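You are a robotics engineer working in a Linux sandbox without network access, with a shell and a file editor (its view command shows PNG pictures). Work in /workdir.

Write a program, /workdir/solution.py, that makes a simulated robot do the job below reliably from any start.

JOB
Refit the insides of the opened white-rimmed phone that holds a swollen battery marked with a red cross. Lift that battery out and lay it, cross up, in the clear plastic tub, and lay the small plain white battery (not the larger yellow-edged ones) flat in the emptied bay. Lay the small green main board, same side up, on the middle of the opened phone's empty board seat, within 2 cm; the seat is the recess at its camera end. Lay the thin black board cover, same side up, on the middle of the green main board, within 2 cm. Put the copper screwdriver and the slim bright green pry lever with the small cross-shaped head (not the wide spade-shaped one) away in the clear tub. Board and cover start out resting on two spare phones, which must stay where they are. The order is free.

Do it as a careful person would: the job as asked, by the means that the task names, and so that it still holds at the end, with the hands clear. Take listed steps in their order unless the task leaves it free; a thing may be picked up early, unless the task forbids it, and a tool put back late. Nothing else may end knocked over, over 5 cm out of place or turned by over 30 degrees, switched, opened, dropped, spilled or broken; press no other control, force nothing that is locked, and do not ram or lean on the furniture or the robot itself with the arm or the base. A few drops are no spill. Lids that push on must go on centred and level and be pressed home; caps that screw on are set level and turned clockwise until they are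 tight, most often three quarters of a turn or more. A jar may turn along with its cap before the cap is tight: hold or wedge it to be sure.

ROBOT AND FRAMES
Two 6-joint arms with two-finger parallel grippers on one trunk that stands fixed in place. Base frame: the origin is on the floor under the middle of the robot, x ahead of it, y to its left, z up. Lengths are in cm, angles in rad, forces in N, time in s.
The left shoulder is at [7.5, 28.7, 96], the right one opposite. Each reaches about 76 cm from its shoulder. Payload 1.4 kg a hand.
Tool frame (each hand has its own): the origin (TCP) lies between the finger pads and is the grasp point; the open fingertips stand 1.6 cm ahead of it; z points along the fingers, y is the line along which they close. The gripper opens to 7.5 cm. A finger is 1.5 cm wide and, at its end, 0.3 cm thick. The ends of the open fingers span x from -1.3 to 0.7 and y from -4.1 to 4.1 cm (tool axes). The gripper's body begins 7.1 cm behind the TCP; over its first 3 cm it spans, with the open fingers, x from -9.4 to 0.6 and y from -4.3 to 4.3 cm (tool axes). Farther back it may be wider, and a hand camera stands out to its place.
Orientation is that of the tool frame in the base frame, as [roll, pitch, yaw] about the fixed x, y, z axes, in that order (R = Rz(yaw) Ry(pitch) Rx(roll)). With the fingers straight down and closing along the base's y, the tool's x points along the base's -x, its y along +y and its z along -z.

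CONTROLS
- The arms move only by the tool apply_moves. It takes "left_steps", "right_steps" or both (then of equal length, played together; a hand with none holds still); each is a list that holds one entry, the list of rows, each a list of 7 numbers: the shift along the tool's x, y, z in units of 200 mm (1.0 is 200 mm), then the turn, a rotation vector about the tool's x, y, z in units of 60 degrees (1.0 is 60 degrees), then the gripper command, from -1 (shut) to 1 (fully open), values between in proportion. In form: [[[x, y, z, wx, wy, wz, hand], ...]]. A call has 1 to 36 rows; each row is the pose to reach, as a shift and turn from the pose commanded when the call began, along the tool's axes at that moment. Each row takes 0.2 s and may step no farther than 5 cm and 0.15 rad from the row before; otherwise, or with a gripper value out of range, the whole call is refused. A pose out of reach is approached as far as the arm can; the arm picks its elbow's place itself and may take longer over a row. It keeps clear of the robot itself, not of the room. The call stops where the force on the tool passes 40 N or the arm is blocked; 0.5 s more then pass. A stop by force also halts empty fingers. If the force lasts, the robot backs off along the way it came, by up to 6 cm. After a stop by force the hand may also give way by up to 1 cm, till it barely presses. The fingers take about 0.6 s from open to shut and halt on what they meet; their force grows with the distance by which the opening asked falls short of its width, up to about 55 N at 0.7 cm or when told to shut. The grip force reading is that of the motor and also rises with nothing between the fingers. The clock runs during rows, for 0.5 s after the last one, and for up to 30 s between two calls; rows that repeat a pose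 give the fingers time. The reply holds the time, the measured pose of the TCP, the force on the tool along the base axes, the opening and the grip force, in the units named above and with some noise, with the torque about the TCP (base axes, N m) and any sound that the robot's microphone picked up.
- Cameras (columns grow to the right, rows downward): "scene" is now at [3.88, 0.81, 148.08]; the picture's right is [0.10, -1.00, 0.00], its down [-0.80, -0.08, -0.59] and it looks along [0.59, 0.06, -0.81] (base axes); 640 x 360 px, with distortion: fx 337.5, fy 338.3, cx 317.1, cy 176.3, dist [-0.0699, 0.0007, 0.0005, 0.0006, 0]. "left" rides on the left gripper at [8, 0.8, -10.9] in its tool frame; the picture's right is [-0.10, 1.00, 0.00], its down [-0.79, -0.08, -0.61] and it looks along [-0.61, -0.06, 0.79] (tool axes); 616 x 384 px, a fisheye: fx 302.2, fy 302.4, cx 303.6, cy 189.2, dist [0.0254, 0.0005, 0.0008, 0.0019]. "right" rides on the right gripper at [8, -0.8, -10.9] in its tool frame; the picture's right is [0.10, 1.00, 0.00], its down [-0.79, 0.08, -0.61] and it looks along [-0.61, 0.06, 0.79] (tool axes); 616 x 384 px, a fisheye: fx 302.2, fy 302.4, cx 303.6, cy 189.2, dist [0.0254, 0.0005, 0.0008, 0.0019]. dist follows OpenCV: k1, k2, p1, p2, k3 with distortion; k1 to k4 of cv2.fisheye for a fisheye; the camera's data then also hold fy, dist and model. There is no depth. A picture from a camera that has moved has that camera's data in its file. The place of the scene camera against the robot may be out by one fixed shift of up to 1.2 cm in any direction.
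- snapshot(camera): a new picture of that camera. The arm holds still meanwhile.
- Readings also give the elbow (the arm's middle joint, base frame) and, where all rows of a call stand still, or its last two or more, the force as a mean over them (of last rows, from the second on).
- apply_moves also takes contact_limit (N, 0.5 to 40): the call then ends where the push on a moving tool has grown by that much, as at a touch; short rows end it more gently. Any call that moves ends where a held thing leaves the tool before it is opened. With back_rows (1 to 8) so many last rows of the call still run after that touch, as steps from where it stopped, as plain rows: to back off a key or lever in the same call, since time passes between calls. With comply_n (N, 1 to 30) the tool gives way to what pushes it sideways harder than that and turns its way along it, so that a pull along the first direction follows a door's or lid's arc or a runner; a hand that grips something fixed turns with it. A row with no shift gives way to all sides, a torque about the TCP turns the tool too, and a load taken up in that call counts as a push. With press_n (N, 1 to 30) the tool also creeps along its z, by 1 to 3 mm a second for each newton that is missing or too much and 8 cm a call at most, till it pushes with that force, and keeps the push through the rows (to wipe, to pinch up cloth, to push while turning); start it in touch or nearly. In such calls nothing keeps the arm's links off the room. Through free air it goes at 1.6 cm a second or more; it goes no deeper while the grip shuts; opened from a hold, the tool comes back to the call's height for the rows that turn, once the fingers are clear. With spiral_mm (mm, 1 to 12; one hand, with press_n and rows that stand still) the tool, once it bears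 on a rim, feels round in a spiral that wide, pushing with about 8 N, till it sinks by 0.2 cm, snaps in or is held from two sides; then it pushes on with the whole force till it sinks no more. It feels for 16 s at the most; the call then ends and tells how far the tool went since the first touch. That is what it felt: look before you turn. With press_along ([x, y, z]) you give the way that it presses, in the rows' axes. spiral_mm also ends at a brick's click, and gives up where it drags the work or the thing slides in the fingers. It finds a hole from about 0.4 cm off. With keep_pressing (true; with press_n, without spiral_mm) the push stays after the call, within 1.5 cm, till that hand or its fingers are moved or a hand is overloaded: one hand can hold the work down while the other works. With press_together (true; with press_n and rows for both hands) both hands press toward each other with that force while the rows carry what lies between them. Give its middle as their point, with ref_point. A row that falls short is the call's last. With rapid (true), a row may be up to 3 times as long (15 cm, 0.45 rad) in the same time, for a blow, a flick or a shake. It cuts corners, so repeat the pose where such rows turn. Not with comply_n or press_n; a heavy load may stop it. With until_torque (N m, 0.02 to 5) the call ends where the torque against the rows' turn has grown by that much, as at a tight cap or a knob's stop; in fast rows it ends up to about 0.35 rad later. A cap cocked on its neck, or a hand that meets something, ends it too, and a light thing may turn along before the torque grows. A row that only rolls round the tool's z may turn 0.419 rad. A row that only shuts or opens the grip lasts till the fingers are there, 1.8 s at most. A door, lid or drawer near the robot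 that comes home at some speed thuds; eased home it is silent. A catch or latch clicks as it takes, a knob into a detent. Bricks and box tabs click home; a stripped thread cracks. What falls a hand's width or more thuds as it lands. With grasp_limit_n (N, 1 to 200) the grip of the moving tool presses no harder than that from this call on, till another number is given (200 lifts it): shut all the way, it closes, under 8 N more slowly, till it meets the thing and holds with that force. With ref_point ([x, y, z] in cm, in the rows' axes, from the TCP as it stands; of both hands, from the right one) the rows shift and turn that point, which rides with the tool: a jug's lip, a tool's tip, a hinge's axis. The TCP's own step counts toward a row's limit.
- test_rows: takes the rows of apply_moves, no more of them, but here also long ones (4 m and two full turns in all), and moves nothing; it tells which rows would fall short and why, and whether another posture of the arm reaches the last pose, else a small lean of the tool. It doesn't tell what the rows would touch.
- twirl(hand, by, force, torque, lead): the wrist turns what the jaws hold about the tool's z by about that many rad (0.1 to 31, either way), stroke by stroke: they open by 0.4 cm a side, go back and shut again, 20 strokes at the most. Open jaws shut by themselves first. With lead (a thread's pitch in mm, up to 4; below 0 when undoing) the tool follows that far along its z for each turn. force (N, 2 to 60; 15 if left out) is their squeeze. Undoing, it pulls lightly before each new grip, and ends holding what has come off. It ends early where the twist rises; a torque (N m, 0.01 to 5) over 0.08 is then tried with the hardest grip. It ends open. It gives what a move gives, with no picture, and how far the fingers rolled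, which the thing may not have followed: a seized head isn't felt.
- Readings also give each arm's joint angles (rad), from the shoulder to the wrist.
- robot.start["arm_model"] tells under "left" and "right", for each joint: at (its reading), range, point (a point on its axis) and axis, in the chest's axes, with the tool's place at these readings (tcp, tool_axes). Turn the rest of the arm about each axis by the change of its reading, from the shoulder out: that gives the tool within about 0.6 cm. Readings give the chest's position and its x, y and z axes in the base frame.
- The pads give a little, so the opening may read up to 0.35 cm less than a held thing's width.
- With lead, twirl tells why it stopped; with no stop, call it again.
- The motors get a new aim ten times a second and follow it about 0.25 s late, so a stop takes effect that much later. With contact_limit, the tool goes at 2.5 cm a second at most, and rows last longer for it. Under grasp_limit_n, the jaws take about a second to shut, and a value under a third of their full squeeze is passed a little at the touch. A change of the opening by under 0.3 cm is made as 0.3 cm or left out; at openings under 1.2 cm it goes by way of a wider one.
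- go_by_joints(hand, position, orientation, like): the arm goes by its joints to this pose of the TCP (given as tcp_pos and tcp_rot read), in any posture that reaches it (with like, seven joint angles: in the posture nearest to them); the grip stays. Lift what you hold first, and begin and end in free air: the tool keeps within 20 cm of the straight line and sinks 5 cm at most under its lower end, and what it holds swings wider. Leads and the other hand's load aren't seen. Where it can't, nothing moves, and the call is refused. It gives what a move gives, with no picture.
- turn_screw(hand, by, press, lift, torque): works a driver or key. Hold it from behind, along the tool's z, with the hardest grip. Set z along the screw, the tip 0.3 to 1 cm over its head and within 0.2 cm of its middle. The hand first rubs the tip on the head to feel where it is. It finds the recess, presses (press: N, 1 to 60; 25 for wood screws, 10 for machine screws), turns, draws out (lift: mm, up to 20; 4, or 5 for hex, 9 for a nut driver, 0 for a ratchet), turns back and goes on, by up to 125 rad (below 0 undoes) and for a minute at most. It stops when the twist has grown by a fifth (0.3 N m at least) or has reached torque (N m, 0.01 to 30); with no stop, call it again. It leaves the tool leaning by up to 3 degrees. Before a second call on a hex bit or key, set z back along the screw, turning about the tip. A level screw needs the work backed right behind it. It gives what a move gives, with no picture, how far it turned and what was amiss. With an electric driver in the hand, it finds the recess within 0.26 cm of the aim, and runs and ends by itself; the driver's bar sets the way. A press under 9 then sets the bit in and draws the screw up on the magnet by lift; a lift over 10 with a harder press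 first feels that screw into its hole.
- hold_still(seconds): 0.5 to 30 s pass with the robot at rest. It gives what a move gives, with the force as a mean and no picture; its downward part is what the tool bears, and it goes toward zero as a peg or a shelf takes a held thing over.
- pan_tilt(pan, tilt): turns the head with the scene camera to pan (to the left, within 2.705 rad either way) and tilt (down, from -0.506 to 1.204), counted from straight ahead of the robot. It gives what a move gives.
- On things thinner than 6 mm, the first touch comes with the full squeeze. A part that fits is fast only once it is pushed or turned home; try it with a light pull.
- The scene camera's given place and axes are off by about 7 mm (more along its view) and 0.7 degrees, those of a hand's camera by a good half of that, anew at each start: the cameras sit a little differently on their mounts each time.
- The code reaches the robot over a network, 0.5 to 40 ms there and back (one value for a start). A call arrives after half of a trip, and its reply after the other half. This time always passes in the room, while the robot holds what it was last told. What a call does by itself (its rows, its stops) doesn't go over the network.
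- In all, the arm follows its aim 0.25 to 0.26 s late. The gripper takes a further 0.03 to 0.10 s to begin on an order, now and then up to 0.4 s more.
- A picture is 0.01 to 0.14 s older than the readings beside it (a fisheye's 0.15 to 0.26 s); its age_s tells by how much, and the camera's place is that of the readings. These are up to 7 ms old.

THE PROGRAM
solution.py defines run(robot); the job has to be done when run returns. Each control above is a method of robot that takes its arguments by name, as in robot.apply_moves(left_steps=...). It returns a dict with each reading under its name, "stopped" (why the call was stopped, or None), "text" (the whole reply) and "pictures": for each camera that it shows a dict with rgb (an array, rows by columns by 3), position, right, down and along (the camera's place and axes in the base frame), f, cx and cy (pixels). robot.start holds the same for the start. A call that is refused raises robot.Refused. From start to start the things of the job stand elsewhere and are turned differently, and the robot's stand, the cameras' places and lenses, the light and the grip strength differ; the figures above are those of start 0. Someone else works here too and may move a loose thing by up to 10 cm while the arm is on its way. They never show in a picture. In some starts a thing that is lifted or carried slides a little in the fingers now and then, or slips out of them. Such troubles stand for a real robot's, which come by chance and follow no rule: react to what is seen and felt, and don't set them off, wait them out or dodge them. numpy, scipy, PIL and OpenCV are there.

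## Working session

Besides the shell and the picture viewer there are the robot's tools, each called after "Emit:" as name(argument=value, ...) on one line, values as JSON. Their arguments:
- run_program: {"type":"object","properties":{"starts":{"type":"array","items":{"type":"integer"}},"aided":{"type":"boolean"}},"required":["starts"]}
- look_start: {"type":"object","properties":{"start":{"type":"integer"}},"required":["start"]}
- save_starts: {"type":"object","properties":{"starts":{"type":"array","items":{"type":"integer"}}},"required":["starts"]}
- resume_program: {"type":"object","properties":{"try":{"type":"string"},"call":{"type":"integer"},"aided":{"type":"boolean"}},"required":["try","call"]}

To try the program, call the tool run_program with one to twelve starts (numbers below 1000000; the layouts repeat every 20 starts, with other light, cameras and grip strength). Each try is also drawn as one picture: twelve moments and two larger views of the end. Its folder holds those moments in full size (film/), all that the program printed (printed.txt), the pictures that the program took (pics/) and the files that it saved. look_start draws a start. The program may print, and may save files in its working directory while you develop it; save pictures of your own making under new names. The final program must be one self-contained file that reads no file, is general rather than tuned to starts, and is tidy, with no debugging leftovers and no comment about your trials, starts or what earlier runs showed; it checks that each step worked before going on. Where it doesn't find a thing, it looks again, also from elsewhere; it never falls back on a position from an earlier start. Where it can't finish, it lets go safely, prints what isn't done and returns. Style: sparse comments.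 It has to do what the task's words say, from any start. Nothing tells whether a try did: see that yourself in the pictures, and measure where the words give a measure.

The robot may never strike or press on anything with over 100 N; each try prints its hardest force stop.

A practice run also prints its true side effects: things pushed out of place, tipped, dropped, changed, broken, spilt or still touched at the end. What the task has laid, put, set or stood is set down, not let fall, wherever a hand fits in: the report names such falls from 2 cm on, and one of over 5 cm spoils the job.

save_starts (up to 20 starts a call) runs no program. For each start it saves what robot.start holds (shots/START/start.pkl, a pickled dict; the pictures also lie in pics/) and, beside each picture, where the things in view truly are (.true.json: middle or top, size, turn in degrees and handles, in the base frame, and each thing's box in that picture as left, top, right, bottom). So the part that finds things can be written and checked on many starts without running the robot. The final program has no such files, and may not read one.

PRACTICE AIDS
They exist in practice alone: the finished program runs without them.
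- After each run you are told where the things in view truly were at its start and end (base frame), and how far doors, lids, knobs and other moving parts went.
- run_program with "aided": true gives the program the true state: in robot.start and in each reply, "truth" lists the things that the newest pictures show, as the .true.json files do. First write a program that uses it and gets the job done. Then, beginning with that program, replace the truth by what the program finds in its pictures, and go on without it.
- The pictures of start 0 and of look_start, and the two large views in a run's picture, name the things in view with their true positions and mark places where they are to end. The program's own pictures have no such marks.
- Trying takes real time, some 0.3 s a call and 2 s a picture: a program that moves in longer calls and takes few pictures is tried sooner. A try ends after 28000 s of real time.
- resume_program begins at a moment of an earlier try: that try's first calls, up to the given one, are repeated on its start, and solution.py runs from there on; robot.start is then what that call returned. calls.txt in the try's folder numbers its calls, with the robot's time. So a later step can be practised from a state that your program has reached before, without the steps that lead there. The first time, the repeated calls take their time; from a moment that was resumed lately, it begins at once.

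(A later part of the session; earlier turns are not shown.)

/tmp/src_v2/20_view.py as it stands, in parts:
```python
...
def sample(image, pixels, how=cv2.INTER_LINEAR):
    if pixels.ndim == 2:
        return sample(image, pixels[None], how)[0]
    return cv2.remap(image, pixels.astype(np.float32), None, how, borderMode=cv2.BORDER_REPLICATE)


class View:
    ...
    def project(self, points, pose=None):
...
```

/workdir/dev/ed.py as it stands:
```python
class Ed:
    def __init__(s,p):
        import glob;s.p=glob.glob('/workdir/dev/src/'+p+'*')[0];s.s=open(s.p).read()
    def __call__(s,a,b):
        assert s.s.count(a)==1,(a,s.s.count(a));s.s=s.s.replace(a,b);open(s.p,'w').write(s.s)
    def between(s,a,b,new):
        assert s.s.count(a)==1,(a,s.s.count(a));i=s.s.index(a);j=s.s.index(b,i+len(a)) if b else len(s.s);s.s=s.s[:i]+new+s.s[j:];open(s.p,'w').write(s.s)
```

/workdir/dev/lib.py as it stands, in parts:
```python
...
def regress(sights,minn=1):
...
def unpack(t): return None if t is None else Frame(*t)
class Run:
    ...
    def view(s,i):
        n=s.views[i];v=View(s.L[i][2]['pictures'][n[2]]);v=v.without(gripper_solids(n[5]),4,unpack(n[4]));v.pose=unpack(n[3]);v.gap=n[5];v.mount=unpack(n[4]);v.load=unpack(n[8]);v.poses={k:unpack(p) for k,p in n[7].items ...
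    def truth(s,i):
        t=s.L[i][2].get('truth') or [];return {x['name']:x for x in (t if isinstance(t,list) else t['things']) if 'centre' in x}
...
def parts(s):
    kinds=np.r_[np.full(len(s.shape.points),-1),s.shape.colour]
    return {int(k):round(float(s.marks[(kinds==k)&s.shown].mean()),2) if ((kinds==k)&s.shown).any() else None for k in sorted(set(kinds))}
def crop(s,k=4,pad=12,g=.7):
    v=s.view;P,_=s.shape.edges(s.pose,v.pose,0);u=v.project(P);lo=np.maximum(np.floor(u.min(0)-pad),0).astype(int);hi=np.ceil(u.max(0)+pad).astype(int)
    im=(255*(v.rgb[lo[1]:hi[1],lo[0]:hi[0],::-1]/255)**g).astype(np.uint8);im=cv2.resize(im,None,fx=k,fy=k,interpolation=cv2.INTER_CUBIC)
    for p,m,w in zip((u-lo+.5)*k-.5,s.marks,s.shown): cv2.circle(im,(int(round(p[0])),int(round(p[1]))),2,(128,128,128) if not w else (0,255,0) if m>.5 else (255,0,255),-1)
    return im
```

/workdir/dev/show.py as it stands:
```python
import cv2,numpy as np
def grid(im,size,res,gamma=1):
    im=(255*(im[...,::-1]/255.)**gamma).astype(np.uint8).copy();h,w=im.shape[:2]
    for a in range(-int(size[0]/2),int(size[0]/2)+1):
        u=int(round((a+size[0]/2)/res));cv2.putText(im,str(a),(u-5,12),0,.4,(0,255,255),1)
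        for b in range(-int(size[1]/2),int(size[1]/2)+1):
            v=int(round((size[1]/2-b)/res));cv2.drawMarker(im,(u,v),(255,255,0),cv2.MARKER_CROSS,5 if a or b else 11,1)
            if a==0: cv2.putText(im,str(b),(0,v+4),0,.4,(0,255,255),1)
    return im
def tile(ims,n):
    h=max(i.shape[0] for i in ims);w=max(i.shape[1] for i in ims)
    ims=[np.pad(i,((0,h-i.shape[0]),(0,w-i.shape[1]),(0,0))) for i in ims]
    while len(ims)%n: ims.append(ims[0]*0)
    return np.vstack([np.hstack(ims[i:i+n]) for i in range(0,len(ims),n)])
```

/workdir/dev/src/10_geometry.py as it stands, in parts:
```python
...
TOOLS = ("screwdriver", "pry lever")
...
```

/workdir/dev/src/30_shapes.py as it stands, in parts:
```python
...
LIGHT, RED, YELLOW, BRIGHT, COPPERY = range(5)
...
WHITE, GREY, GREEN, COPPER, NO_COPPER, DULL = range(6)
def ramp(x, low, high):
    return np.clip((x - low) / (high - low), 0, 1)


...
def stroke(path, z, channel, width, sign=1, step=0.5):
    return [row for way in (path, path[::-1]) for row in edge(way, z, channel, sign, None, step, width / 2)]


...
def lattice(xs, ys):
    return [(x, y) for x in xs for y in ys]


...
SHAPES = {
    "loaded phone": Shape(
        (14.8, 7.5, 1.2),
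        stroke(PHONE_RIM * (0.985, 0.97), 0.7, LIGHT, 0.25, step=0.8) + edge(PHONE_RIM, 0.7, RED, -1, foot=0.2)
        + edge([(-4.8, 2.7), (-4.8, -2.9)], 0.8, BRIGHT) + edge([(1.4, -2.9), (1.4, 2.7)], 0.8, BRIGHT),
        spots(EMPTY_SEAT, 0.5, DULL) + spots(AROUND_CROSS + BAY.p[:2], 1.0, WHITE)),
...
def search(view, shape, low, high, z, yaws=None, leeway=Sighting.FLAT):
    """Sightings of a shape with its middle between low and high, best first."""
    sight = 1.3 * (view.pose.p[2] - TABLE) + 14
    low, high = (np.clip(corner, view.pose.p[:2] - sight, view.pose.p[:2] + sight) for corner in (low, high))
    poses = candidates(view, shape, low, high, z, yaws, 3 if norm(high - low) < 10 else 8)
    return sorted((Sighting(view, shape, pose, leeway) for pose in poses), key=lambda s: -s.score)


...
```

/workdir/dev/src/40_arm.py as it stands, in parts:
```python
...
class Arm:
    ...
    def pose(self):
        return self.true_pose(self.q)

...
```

View /tmp/a.png

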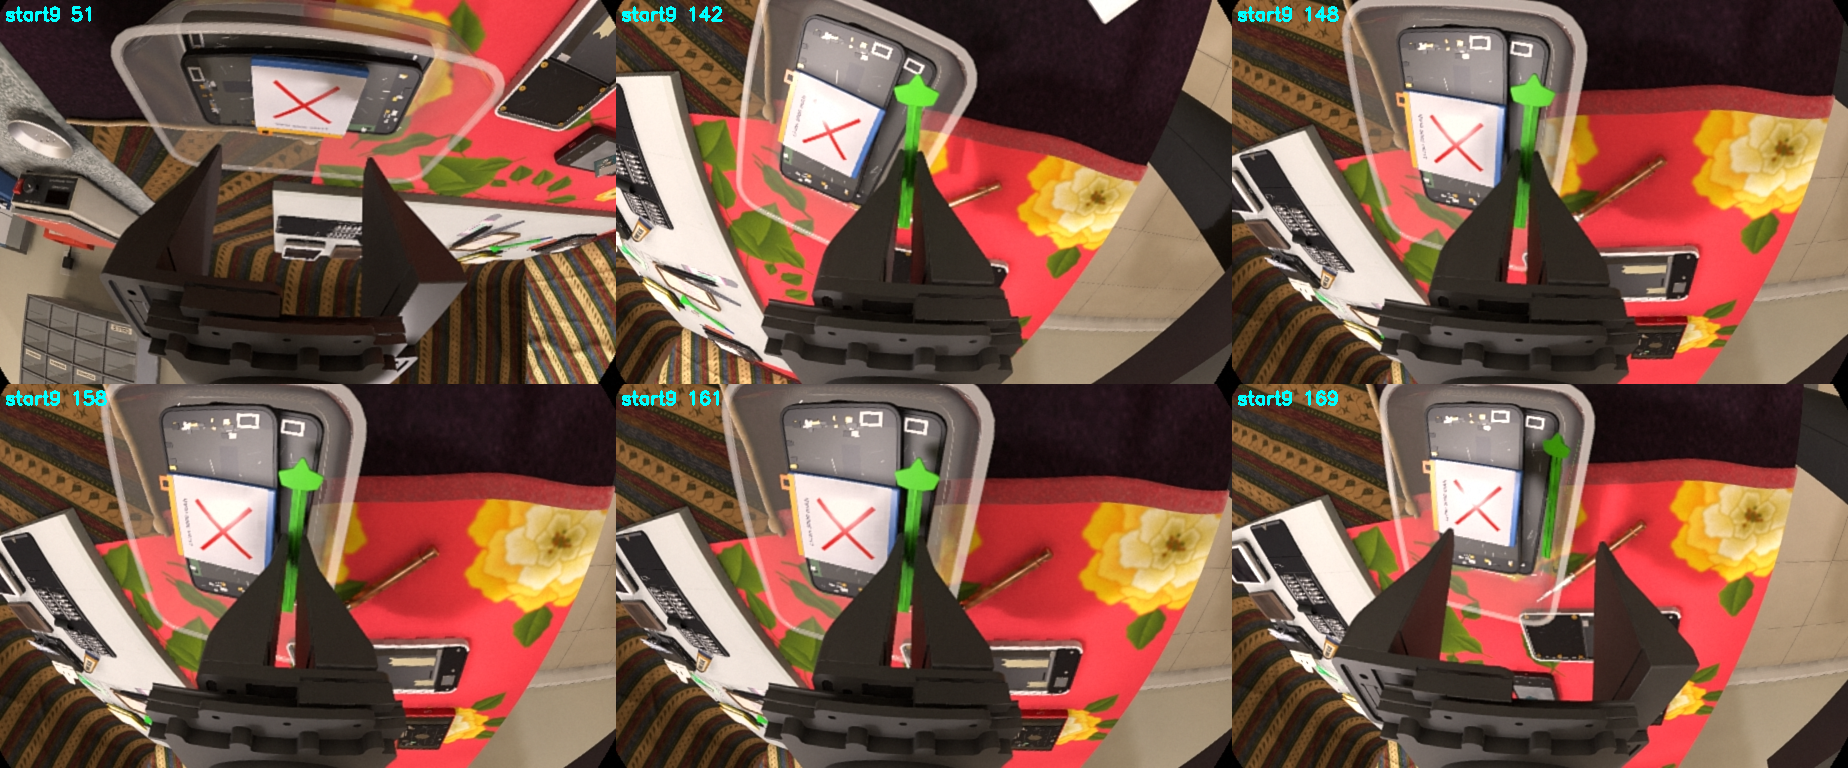

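```bash
cd /workdir/dev; cat > t.py <<'E'
from lib import *
S=[];L=[]
for name in ('013_start16','013_start9','013_start14','013_start0','013_start13','013_start21','013_start2','013_start3'):
    r=Run(name)
    for n in r.sights:
        if n[2] in TOOLS and n[5]=='near' and n[1] in r.views:
            t=r.truth(n[1]).get(n[2])
            if not t or t['centre'][2]>76.65: continue
            v=r.view(n[1]);p=unpack(n[3]);z=76.2 if n[2]=='screwdriver' else 76
            s=search(v,SHAPES[n[2]],p.p[:2]-1.5,p.p[:2]+1.5,z,(p.yaw-.1,p.yaw+.1))[0]
            (S if n[2]=='screwdriver' else L).append(s)
for X in S,L:
    h=np.array([s.view.pose.p[2]-76 for s in X]);sc=np.array([s.score for s in X])
    for a,b in((0,13),(13,16),(16,30)):
        m=(h>a)&(h<b);print(a,b,m.sum(),np.percentile(sc[m],[0,10,50,90]))
    regress([s for s in X if s.score>.4])
E
python3 t.py
```

```text
0 13 19 [0.09 0.17 0.34 0.44]
13 16 60 [0.07 0.25 0.53 0.6 ]
16 30 55 [0.51 0.55 0.6  0.65]
  c4+1(-2.30 0.00 0.37)n(0.0 -1.0): d+0.07 z-0.01 f+0.00 s0.7 | c4+1(-2.30 0.00 0.37)n(0.0 1.0): d+0.04 z-0.14 f+0.00 s0.8 | c0+1(2.40 0.00 0.30)n(0.0 -1.0): d-0.02 z-0.07 f+0.00 s0.7
  c0+1(2.40 0.00 0.30)n(0.0 1.0): d-0.13 z+0.16 f+0.00 s0.6 | c0+1(4.60 0.00 0.25)n(0.0 -1.0): d-0.02 z+0.01 f+0.00 s0.9 | c0+1(4.60 0.00 0.25)n(0.0 1.0): d-0.02 z+0.01 f+0.00 s0.9
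  c4+1(-5.75 -0.00 0.45)n(-1.0 0.0): d+0.01 z+0.04 f+0.00 s0.5 | c4+1(1.20 -0.00 0.50)n(1.0 0.0): d-0.02 z+0.09 f+0.00 s0.4
0 13 4 [0.63 0.63 0.66 0.71]
13 16 16 [0.65 0.68 0.73 0.82]
16 30 8 [0.65 0.66 0.69 0.73]
  c1-1(4.65 0.20 0.30)n(0.6 0.8): d+0.01 z+0.01 f+0.03 s0.9 | c1-1(4.28 0.70 0.30)n(0.9 0.4): d-0.03 z+0.02 f-0.05 s0.8 | c1-1(3.83 0.93 0.30)n(-0.2 1.0): d+0.00 z-0.05 f+0.01 s0.9
  c1-1(3.40 0.60 0.30)n(-0.9 0.4): d-0.03 z-0.11 f+0.15 s0.6 | c1-1(-0.80 0.35 0.30)n(0.0 1.0): d-0.01 z+0.01 f+0.03 s0.9 | c1-1(-4.90 0.00 0.30)n(-1.0 0.0): d+0.17 z-0.30 f-0.10 s0.2
  c1-1(-0.80 -0.35 0.30)n(0.0 -1.0): d-0.01 z-0.04 f+0.01 s0.8 | c1-1(3.40 -0.60 0.30)n(-0.9 -0.4): d-0.02 z-0.13 f+0.14 s0.5 | c1-1(3.83 -0.93 0.30)n(-0.2 -1.0): d+0.00 z-0.00 f+0.14 s0.8
  c1-1(4.28 -0.70 0.30)n(0.9 -0.4): d-0.03 z+0.02 f-0.07 s0.9 | c1-1(4.65 -0.20 0.30)n(0.6 -0.8): d+0.01 z+0.02 f-0.04 s0.9
```

```bash
cd /workdir/dev; cat > e1.py <<'E'
from ed import Ed
e=Ed('30')
e('stroke([(-5.6, 0), (1.0, 0)], 0.37, COPPERY, 0.7, step=0.35)','stroke([(-5.6, 0), (1.0, 0)], 0.33, COPPERY, 0.8, step=0.35)')
e('0.3, LIGHT, 0.58) + stroke([(3.9, 0), (5.3, 0)], 0.25, LIGHT, 0.3)','0.3, LIGHT, 0.52) + stroke([(3.9, 0), (5.3, 0)], 0.25, LIGHT, 0.27)')
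E
PYTHONPATH=. python3 e1.py; cat >> t.py <<'E'
S.sort(key=lambda s:s.score)
for s in S[:20:2]:print(round(s.score,2),parts(s),s.view.pose.p[2])
cv2.imwrite('/tmp/a.png',tile([crop(s,3,22) for s in S[:20:2]],10))
E
python3 t.py | grep -v 'c1-1'
```

```text
0 13 19 [0.1  0.22 0.38 0.5 ]
13 16 60 [0.14 0.29 0.59 0.65]
16 30 55 [0.55 0.6  0.64 0.69]
  c4+1(-2.30 0.00 0.33)n(0.0 -1.0): d+0.01 z+0.13 f+0.00 s0.7 | c4+1(-2.30 0.00 0.33)n(0.0 1.0): d+0.01 z-0.09 f+0.00 s0.8 | c0+1(2.40 0.00 0.30)n(0.0 -1.0): d-0.01 z-0.10 f+0.00 s0.7
  c0+1(2.40 0.00 0.30)n(0.0 1.0): d-0.11 z+0.07 f+0.00 s0.7 | c0+1(4.60 0.00 0.25)n(0.0 -1.0): d-0.00 z+0.05 f+0.00 s0.9 | c0+1(4.60 0.00 0.25)n(0.0 1.0): d-0.01 z+0.03 f+0.00 s0.9
  c4+1(-5.75 -0.00 0.45)n(-1.0 0.0): d+0.01 z+0.02 f+0.00 s0.5 | c4+1(1.20 -0.00 0.50)n(1.0 0.0): d+0.02 z+0.01 f+0.00 s0.4
0 13 4 [0.63 0.63 0.66 0.71]
13 16 16 [0.65 0.68 0.73 0.82]
16 30 8 [0.65 0.66 0.69 0.73]
0.1 {-1: 0.61, 1: 0.22, 3: 0.96, 4: 0.78} 88.50924758220337
0.17 {-1: 0.62, 1: 0.36, 3: 0.98, 4: 0.78} 89.00791488522509
0.2 {-1: 0.55, 1: 0.51, 3: 0.99, 4: 0.73} 89.25295239128555
0.21 {-1: 0.58, 1: 0.47, 3: 0.98, 4: 0.8} 88.4962250132704
0.22 {-1: 0.49, 1: 0.64, 3: 0.87, 4: 0.83} 88.56519224828732
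0.24 {-1: 0.6, 1: 0.55, 3: 0.97, 4: 0.76} 89.19705014720671
0.3 {-1: 0.6, 1: 0.62, 3: 0.99, 4: 0.81} 89.0185074745886
0.31 {-1: 0.56, 1: 0.69, 3: 0.98, 4: 0.83} 88.63219500185217
0.36 {-1: 0.63, 1: 0.7, 3: 0.99, 4: 0.82} 88.5471388613152
0.38 {-1: 0.6, 1: 0.79, 3: 0.97, 4: 0.84} 88.58457855474387
```

View /tmp/a.png

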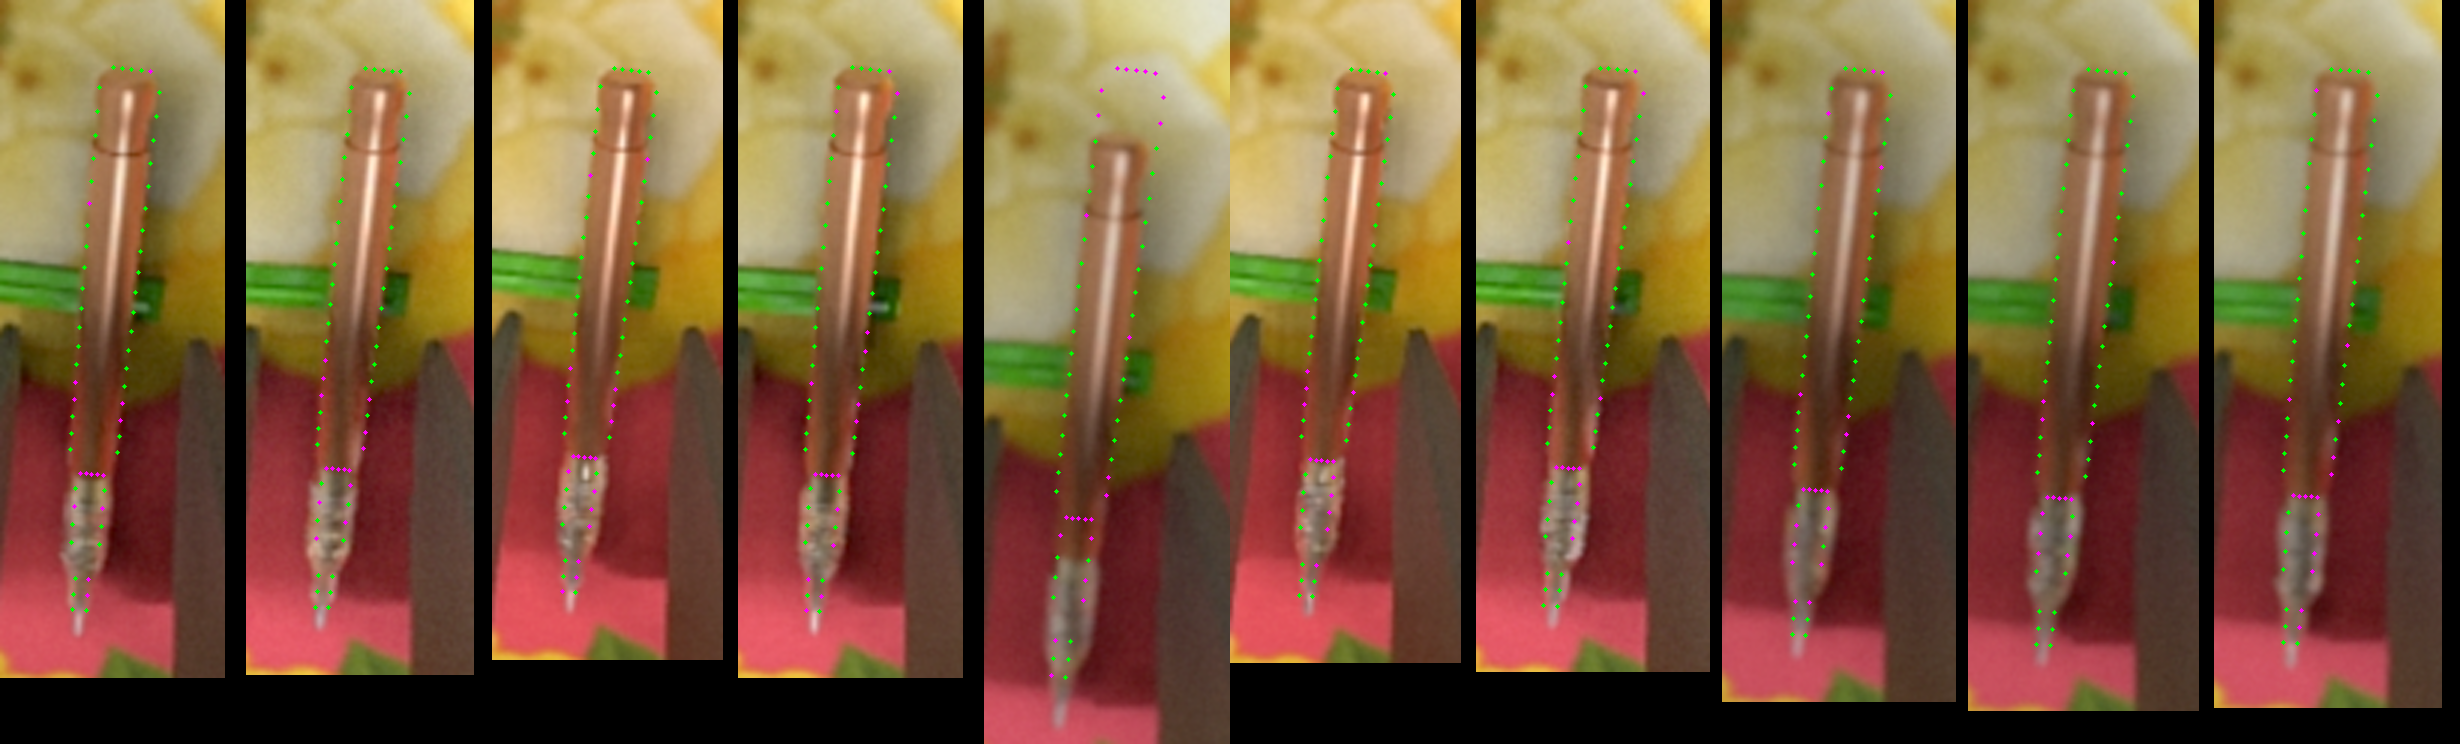

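```bash
cd /workdir/dev; cat >> t.py <<'E'
sh=SHAPES['screwdriver']
for s in S[:20:2]+S[20::15]:
    v=s.view;c=sample(v.rgb,v.project(s.pose(sh.spots)));side=sample(v.rgb,v.project(s.pose([(2.5,.8,0),(2.5,-.8,0)])))
    print('X',round(s.score,2),np.median(c[sh.colour==GREY],0),np.median(c[sh.colour==COPPER][-8:],0),side[0])
E
python3 t.py | grep '^X'; cat ev.py
```

```text
X 0.1 [85.24 66.32 45.66] [77.46 26.58 12.3 ] [56.99  8.01  8.58]
X 0.17 [93.37 73.45 57.1 ] [85.66 33.4  17.44] [68.22 11.42 13.24]
X 0.2 [106.55  79.28  66.34] [83.78 34.67 18.83] [89.95 15.61 16.59]
X 0.21 [92.99 66.3  52.37] [85.04 32.39 17.99] [61.81 10.44 11.81]
X 0.22 [80.08 63.38 52.89] [58.11 24.91 13.28] [59.56  9.12 12.12]
X 0.24 [112.    88.1   73.23] [90.38 33.1  17.05] [85.66 15.77 16.73]
X 0.3 [97.14 78.81 61.41] [90.92 42.15 25.9 ] [68.37 11.5  12.78]
X 0.31 [72.73 55.6  46.68] [59.52 23.42 10.95] [52.59  7.2   9.2 ]
X 0.36 [71.3  58.57 47.46] [63.46 27.29 14.9 ] [54.91  7.07  9.79]
X 0.38 [73.34 62.82 52.58] [69.04 28.17 15.58] [59.89  9.91 11.91]
X 0.43 [147.49 125.27 105.67] [102.21  40.07  22.5 ] [80.84 15.28 17.28]
X 0.53 [114.43  98.33  89.51] [84.5  39.63 21.77] [74.77 12.88 16.29]
X 0.58 [195.27 178.27 172.07] [113.65  56.81  34.66] [108.82  25.32  27.85]
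X 0.6 [153.22 133.87 130.07] [106.18  52.7   31.64] [82.84 16.24 19.07]
X 0.62 [215.21 210.6  213.55] [104.6   49.11  29.41] [171.47  45.18  54.66]
X 0.64 [254.73 242.61 234.  ] [143.89  69.33  41.72] [223.09  56.22  64.22]
X 0.66 [252.41 243.39 238.62] [131.46  69.79  42.17] [218.48  59.47  71.32]
X 0.69 [253.88 249.4  245.04] [143.94  72.79  42.16] [216.52  58.23  69.35]
"""ev.py RUNPREFIX every name...: true and false scores in logged hand views."""
from lib import *
from multiprocessing import Pool
def work(d):
    r=Run(d.split('/')[-1]);out=[];idx=sorted(r.views)
    first=[i for i in idx if i>19][0];T0=layout(int(d.split('start')[1]));off=r.view(first).poses['phone'].p-true_pose(T0,'phone').p;off[2]=0
    held={n[1]:n[2] for n in r.sights if n[5]=='held'}
    for i in [i for i in idx if i<260][::EVERY]:
        v=r.view(i);T=r.truth(i)
        if 'opened phone' in T and norm(np.array(T['opened phone']['centre'])-T0['opened phone']['centre'])>3:break
        for name in WHAT:
            sh=SHAPES[name];k=NAMES[name][0];true=None
            if k in T and 'yaw' in T[k]:
                p=true_pose(T,name).shifted(off);p.p[2]=np.mean(T[k]['foot_top_z'])-sh.size[2]/2 if name in GRIPS else 76
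                lee=Sighting.LEVEL if name in GRIPS else Sighting.FLAT
                if norm(p.p-v.pose.p)<32:
                    s=search(v,sh,p.p[:2]-1.2,p.p[:2]+1.2,p.p[2],None,lee)[0];true=(s.score,s.seen,parts(s),s.pose.p,s.pose.R)
            elif k in T:continue
            else:p=Frame((0,0,0))
            c=(v.pose@v.mount.inverse()).p[:2]
            f=[s for s in search(v,sh,c-14,c+14,76+.5*(name in GRIPS),None,Sighting.LEVEL if name in GRIPS else Sighting.FLAT) if norm((s.pose.p-p.p)[:2])>3.5]
            out.append((name,r.name,i,held.get(i)==name,true,f and (f[0].score,f[0].seen,parts(f[0]),f[0].pose.p,f[0].pose.R)))
    return out
EVERY=int(sys.argv[2]);WHAT=sys.argv[3:]
with Pool(2) as P:R=sum(P.map(work,sorted(glob.glob('/workdir/runs/'+sys.argv[1]+'*')),1),[])
pickle.dump(R,open('/tmp/ev.pkl','wb'))
for name in WHAT:
    t=sorted([x for x in R if x[0]==name and x[4] and not x[3] and x[4][1]>.85],key=lambda x:x[4][0]);f=sorted([x for x in R if x[0]==name and x[5]],key=lambda x:-x[5][0]);h=[x[4][0] for x in R if x[0]==name and x[4] and x[3]]
    print(name,len(t),'true',np.percentile([x[4][0] for x in t],(0,5,20,50,90)),'false',np.percentile([x[5][0] for x in f],(50,90,98,100)),'held',np.percentile(h or [0],(0,20,50)))
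    print('    low',*[f'{x[1][9:]}:{x[2]} {x[4][2]}' for x in t[:4]]);print('    high',*[f'{x[1][9:]}:{x[2]} {x[5][3]}' for x in f[:4]])
```

```bash
cd /workdir/dev; cat > e1.py <<'E'
from ed import Ed
e=Ed('30')
e('WHITE, GREY, GREEN, COPPER, NO_COPPER, DULL = range(6)','WHITE, GREY, STEEL, GREEN, COPPER, NO_COPPER, DULL = range(7)')
e('''        ramp(saturation, 0.4, 0.24) * ramp(top, 20, 45),
''','''        ramp(saturation, 0.4, 0.24) * ramp(top, 20, 45),
        ramp((top - low) / (top + 100), 0.32, 0.21) * ramp(top, 20, 45),
''')
e('lattice((-7.5, -7, -6.5, 2, 3, 4, 5), (0,)),\n                0.4, NO_COPPER)','lattice((-7.5, -7, -6.5), (-0.1, 0.1)),\n                0.4, NO_COPPER)')
e('(0,)), 0.3, GREY), slack=0.2)','(0,)), 0.3, STEEL), slack=0.2)')
E
PYTHONPATH=. python3 e1.py; python3 t.py | grep -v 'c1-1\|^X' | head -16; sed -i 's/Sighting.LEVEL if name in GRIPS/Sighting.LEVEL if name in PLATES/g' ev.py; time python3 ev.py 013 6 screwdriver
```

```text
0 13 19 [0.38 0.46 0.57 0.61]
13 16 60 [0.4  0.53 0.59 0.66]
16 30 55 [0.55 0.59 0.63 0.69]
  c4+1(-2.30 0.00 0.33)n(0.0 -1.0): d+0.01 z+0.12 f+0.00 s0.7 | c4+1(-2.30 0.00 0.33)n(0.0 1.0): d+0.01 z-0.08 f+0.00 s0.8 | c0+1(2.40 0.00 0.30)n(0.0 -1.0): d+0.01 z-0.07 f+0.00 s0.7
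  c0+1(2.40 0.00 0.30)n(0.0 1.0): d-0.11 z+0.21 f+0.00 s0.7 | c0+1(4.60 0.00 0.25)n(0.0 -1.0): d-0.00 z+0.02 f+0.00 s0.9 | c0+1(4.60 0.00 0.25)n(0.0 1.0): d-0.01 z+0.05 f+0.00 s0.9
  c4+1(-5.75 -0.00 0.45)n(-1.0 0.0): d+0.01 z+0.03 f+0.00 s0.6 | c4+1(1.20 -0.00 0.50)n(1.0 0.0): d-0.12 z+0.26 f+0.00 s0.3
0 13 4 [0.63 0.63 0.66 0.71]
13 16 16 [0.65 0.68 0.73 0.82]
16 30 8 [0.65 0.66 0.69 0.73]
0.38 {-1: 0.52, 2: 0.78, 4: 0.95, 5: 0.99} 88.47722696500969
0.41 {-1: 0.61, 2: 0.83, 4: 0.97, 5: 0.84} 89.19705014720671
0.41 {-1: 0.6, 2: 0.72, 4: 0.97, 5: 0.99} 89.00791488522509
0.45 {-1: 0.55, 2: 0.98, 4: 0.99, 5: 0.84} 89.25295239128555
0.5 {-1: 0.56, 2: 1.0, 4: 0.98, 5: 0.91} 88.63219500185217
0.53 {-1: 0.63, 2: 1.0, 4: 0.99, 5: 0.85} 89.16918697681676
0.53 {-1: 0.65, 2: 0.91, 4: 0.96, 5: 0.94} 88.56519224828732
screwdriver 36 true [0.08 0.25 0.47 0.59 0.7 ] false [0.23 0.37 0.55 0.64] held [0.33 0.34 0.35]
    low 21:138 {-1: 0.25, 2: 1.0, 4: 0.44, 5: 0.74} 3:173 {-1: 0.45, 2: 1.0, 4: 0.98, 5: 0.48} 0:211 {-1: 0.52, 2: 1.0, 4: 0.78, 5: 0.66} 3:80 {-1: 0.46, 2: 1.0, 4: 0.71, 5: 0.87}
    high 3:98 [ 55.08 -21.71  76.5 ] 13:179 [ 54.5  -31.64  76.5 ] 16:143 [ 48.57 -22.52  76.5 ] 2:58 [ 60.68 -22.75  76.5 ]
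numpy/_core/fromnumeric.py:3860: RuntimeWarning: Mean of empty slice.
  return _methods._mean(a, axis=axis, dtype=dtype,
numpy/_core/_methods.py:136: RuntimeWarning: invalid value encountered in divide
  ret = um.true_divide(

real	0m29.733s
user	0m54.620s
sys	0m1.461s
```

```bash
cd /workdir/dev; cat evshow.py; python3 evshow.py screwdriver:f:12
```

```text
from lib import *
R=pickle.load(open('/tmp/ev.pkl','rb'));ims=[];cache={}
for a in sys.argv[1:]:
    name,kind,n=a.split(':');k=5 if kind=='f' else 4
    rows=[x for x in R if x[0]==name and x[k] and (k==5 or (x[4][1]>.85 and not x[3]))];rows.sort(key=lambda x:x[k][0]*(1 if k==4 else -1))
    for x in rows[:int(n)]:
        if x[1] not in cache:cache={x[1]:Run(x[1])}
        s=Sighting(cache[x[1]].view(x[2]),SHAPES[name],Frame(x[k][3],x[k][4]));im=crop(s,2,15,.8);f=min(250/im.shape[1],200/im.shape[0]);im=cv2.resize(im,None,fx=f,fy=f,interpolation=cv2.INTER_AREA);im=np.pad(im,((16,200-im.shape[0]),(0,250-im.shape[1]),(0,0)))
        cv2.putText(im,f'{name[:5]} {x[1][9:]}:{x[2]} {x[k][0]:.2f}',(2,12),0,.45,(255,255,255),1);ims.append(im)
cv2.imwrite('/tmp/a.png',tile(ims,6))
```

View /tmp/a.png

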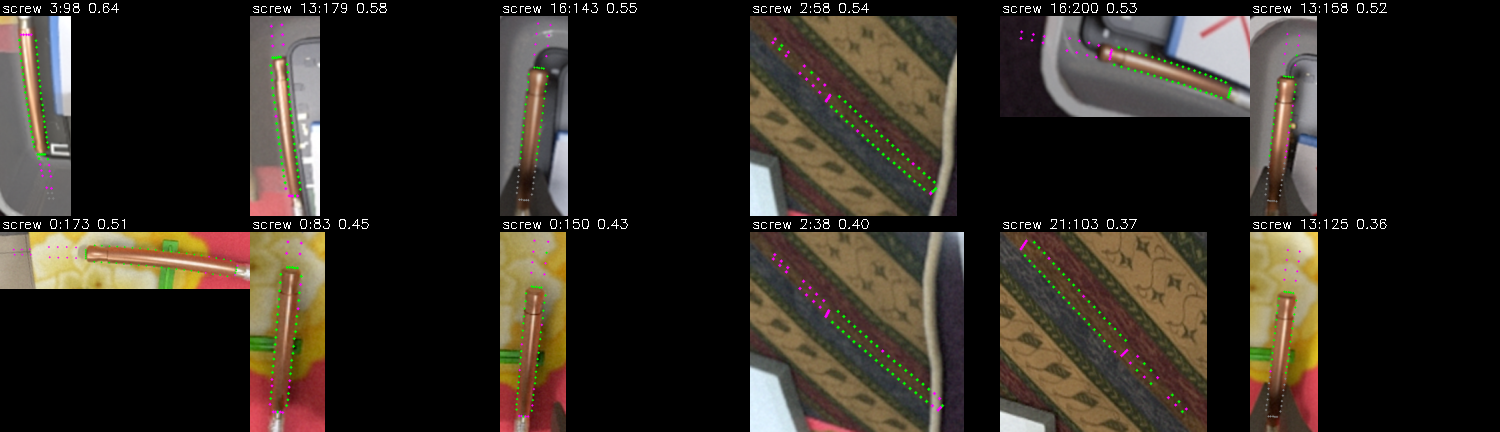

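```bash
cd /workdir/dev; cat > e1.py <<'E'
from ed import Ed
e=Ed('30')
e('''    """The look of a thing, with the origin in the middle of its underside."""

    def __init__(self, size, edges, colours=(), period=2 * np.pi, slack=0.1):
        self.size, self.period, self.slack = np.array(size), period, slack
''','''    """The look of a thing, with the origin in the middle of its underside.

    The edges of the channel named by telltale have to show, however few they are.
    """

    def __init__(self, size, edges, colours=(), period=2 * np.pi, slack=0.1, telltale=None):
        self.size, self.period, self.slack, self.telltale = np.array(size), period, slack, telltale
''')
e('0.3, STEEL), slack=0.2)','0.3, STEEL), slack=0.2, telltale=LIGHT)')
e('''weights=weight[kinds == kind]) for kind in set(kinds)])
''','''weights=weight[kinds == kind]) for kind in set(kinds)])
        telling = marks[np.flatnonzero(shown & (shape.channel == shape.telltale))]
        self.score *= ramp((telling.sum() + 0.8) / (len(telling) + 2), 0, 0.4)
''')
E
PYTHONPATH=. python3 e1.py; python3 t.py | grep -v 'c1-1\|^X' | head -3; python3 ev.py 013 4 screwdriver 2>/dev/null;  python3 evshow.py screwdriver:f:12 screwdriver:t:12
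```

```text
0 13 19 [0.38 0.46 0.57 0.61]
13 16 60 [0.4  0.53 0.59 0.66]
16 30 55 [0.55 0.59 0.63 0.69]
screwdriver 68 true [0.09 0.25 0.47 0.61 0.71] false [0.17 0.27 0.36 0.57] held [0.34 0.35 0.35]
    low 13:190 {-1: 0.36, 2: 1.0, 4: 0.27, 5: 0.91} 16:226 {-1: 0.41, 2: 1.0, 4: 0.4, 5: 0.87} 3:177 {-1: 0.49, 2: 1.0, 4: 0.92, 5: 0.48} 9:26 {-1: 0.47, 2: 0.96, 4: 0.64, 5: 0.87}
    high 2:62 [ 60.56 -22.8   76.5 ] 16:173 [ 48.48 -22.99  76.5 ] 21:107 [ 62.9  -19.61  76.5 ] 3:105 [ 55.01 -21.33  76.5 ]
numpy/_core/fromnumeric.py:3860: RuntimeWarning: Mean of empty slice.
  return _methods._mean(a, axis=axis, dtype=dtype,
numpy/_core/_methods.py:136: RuntimeWarning: invalid value encountered in divide
  ret = um.true_divide(
```

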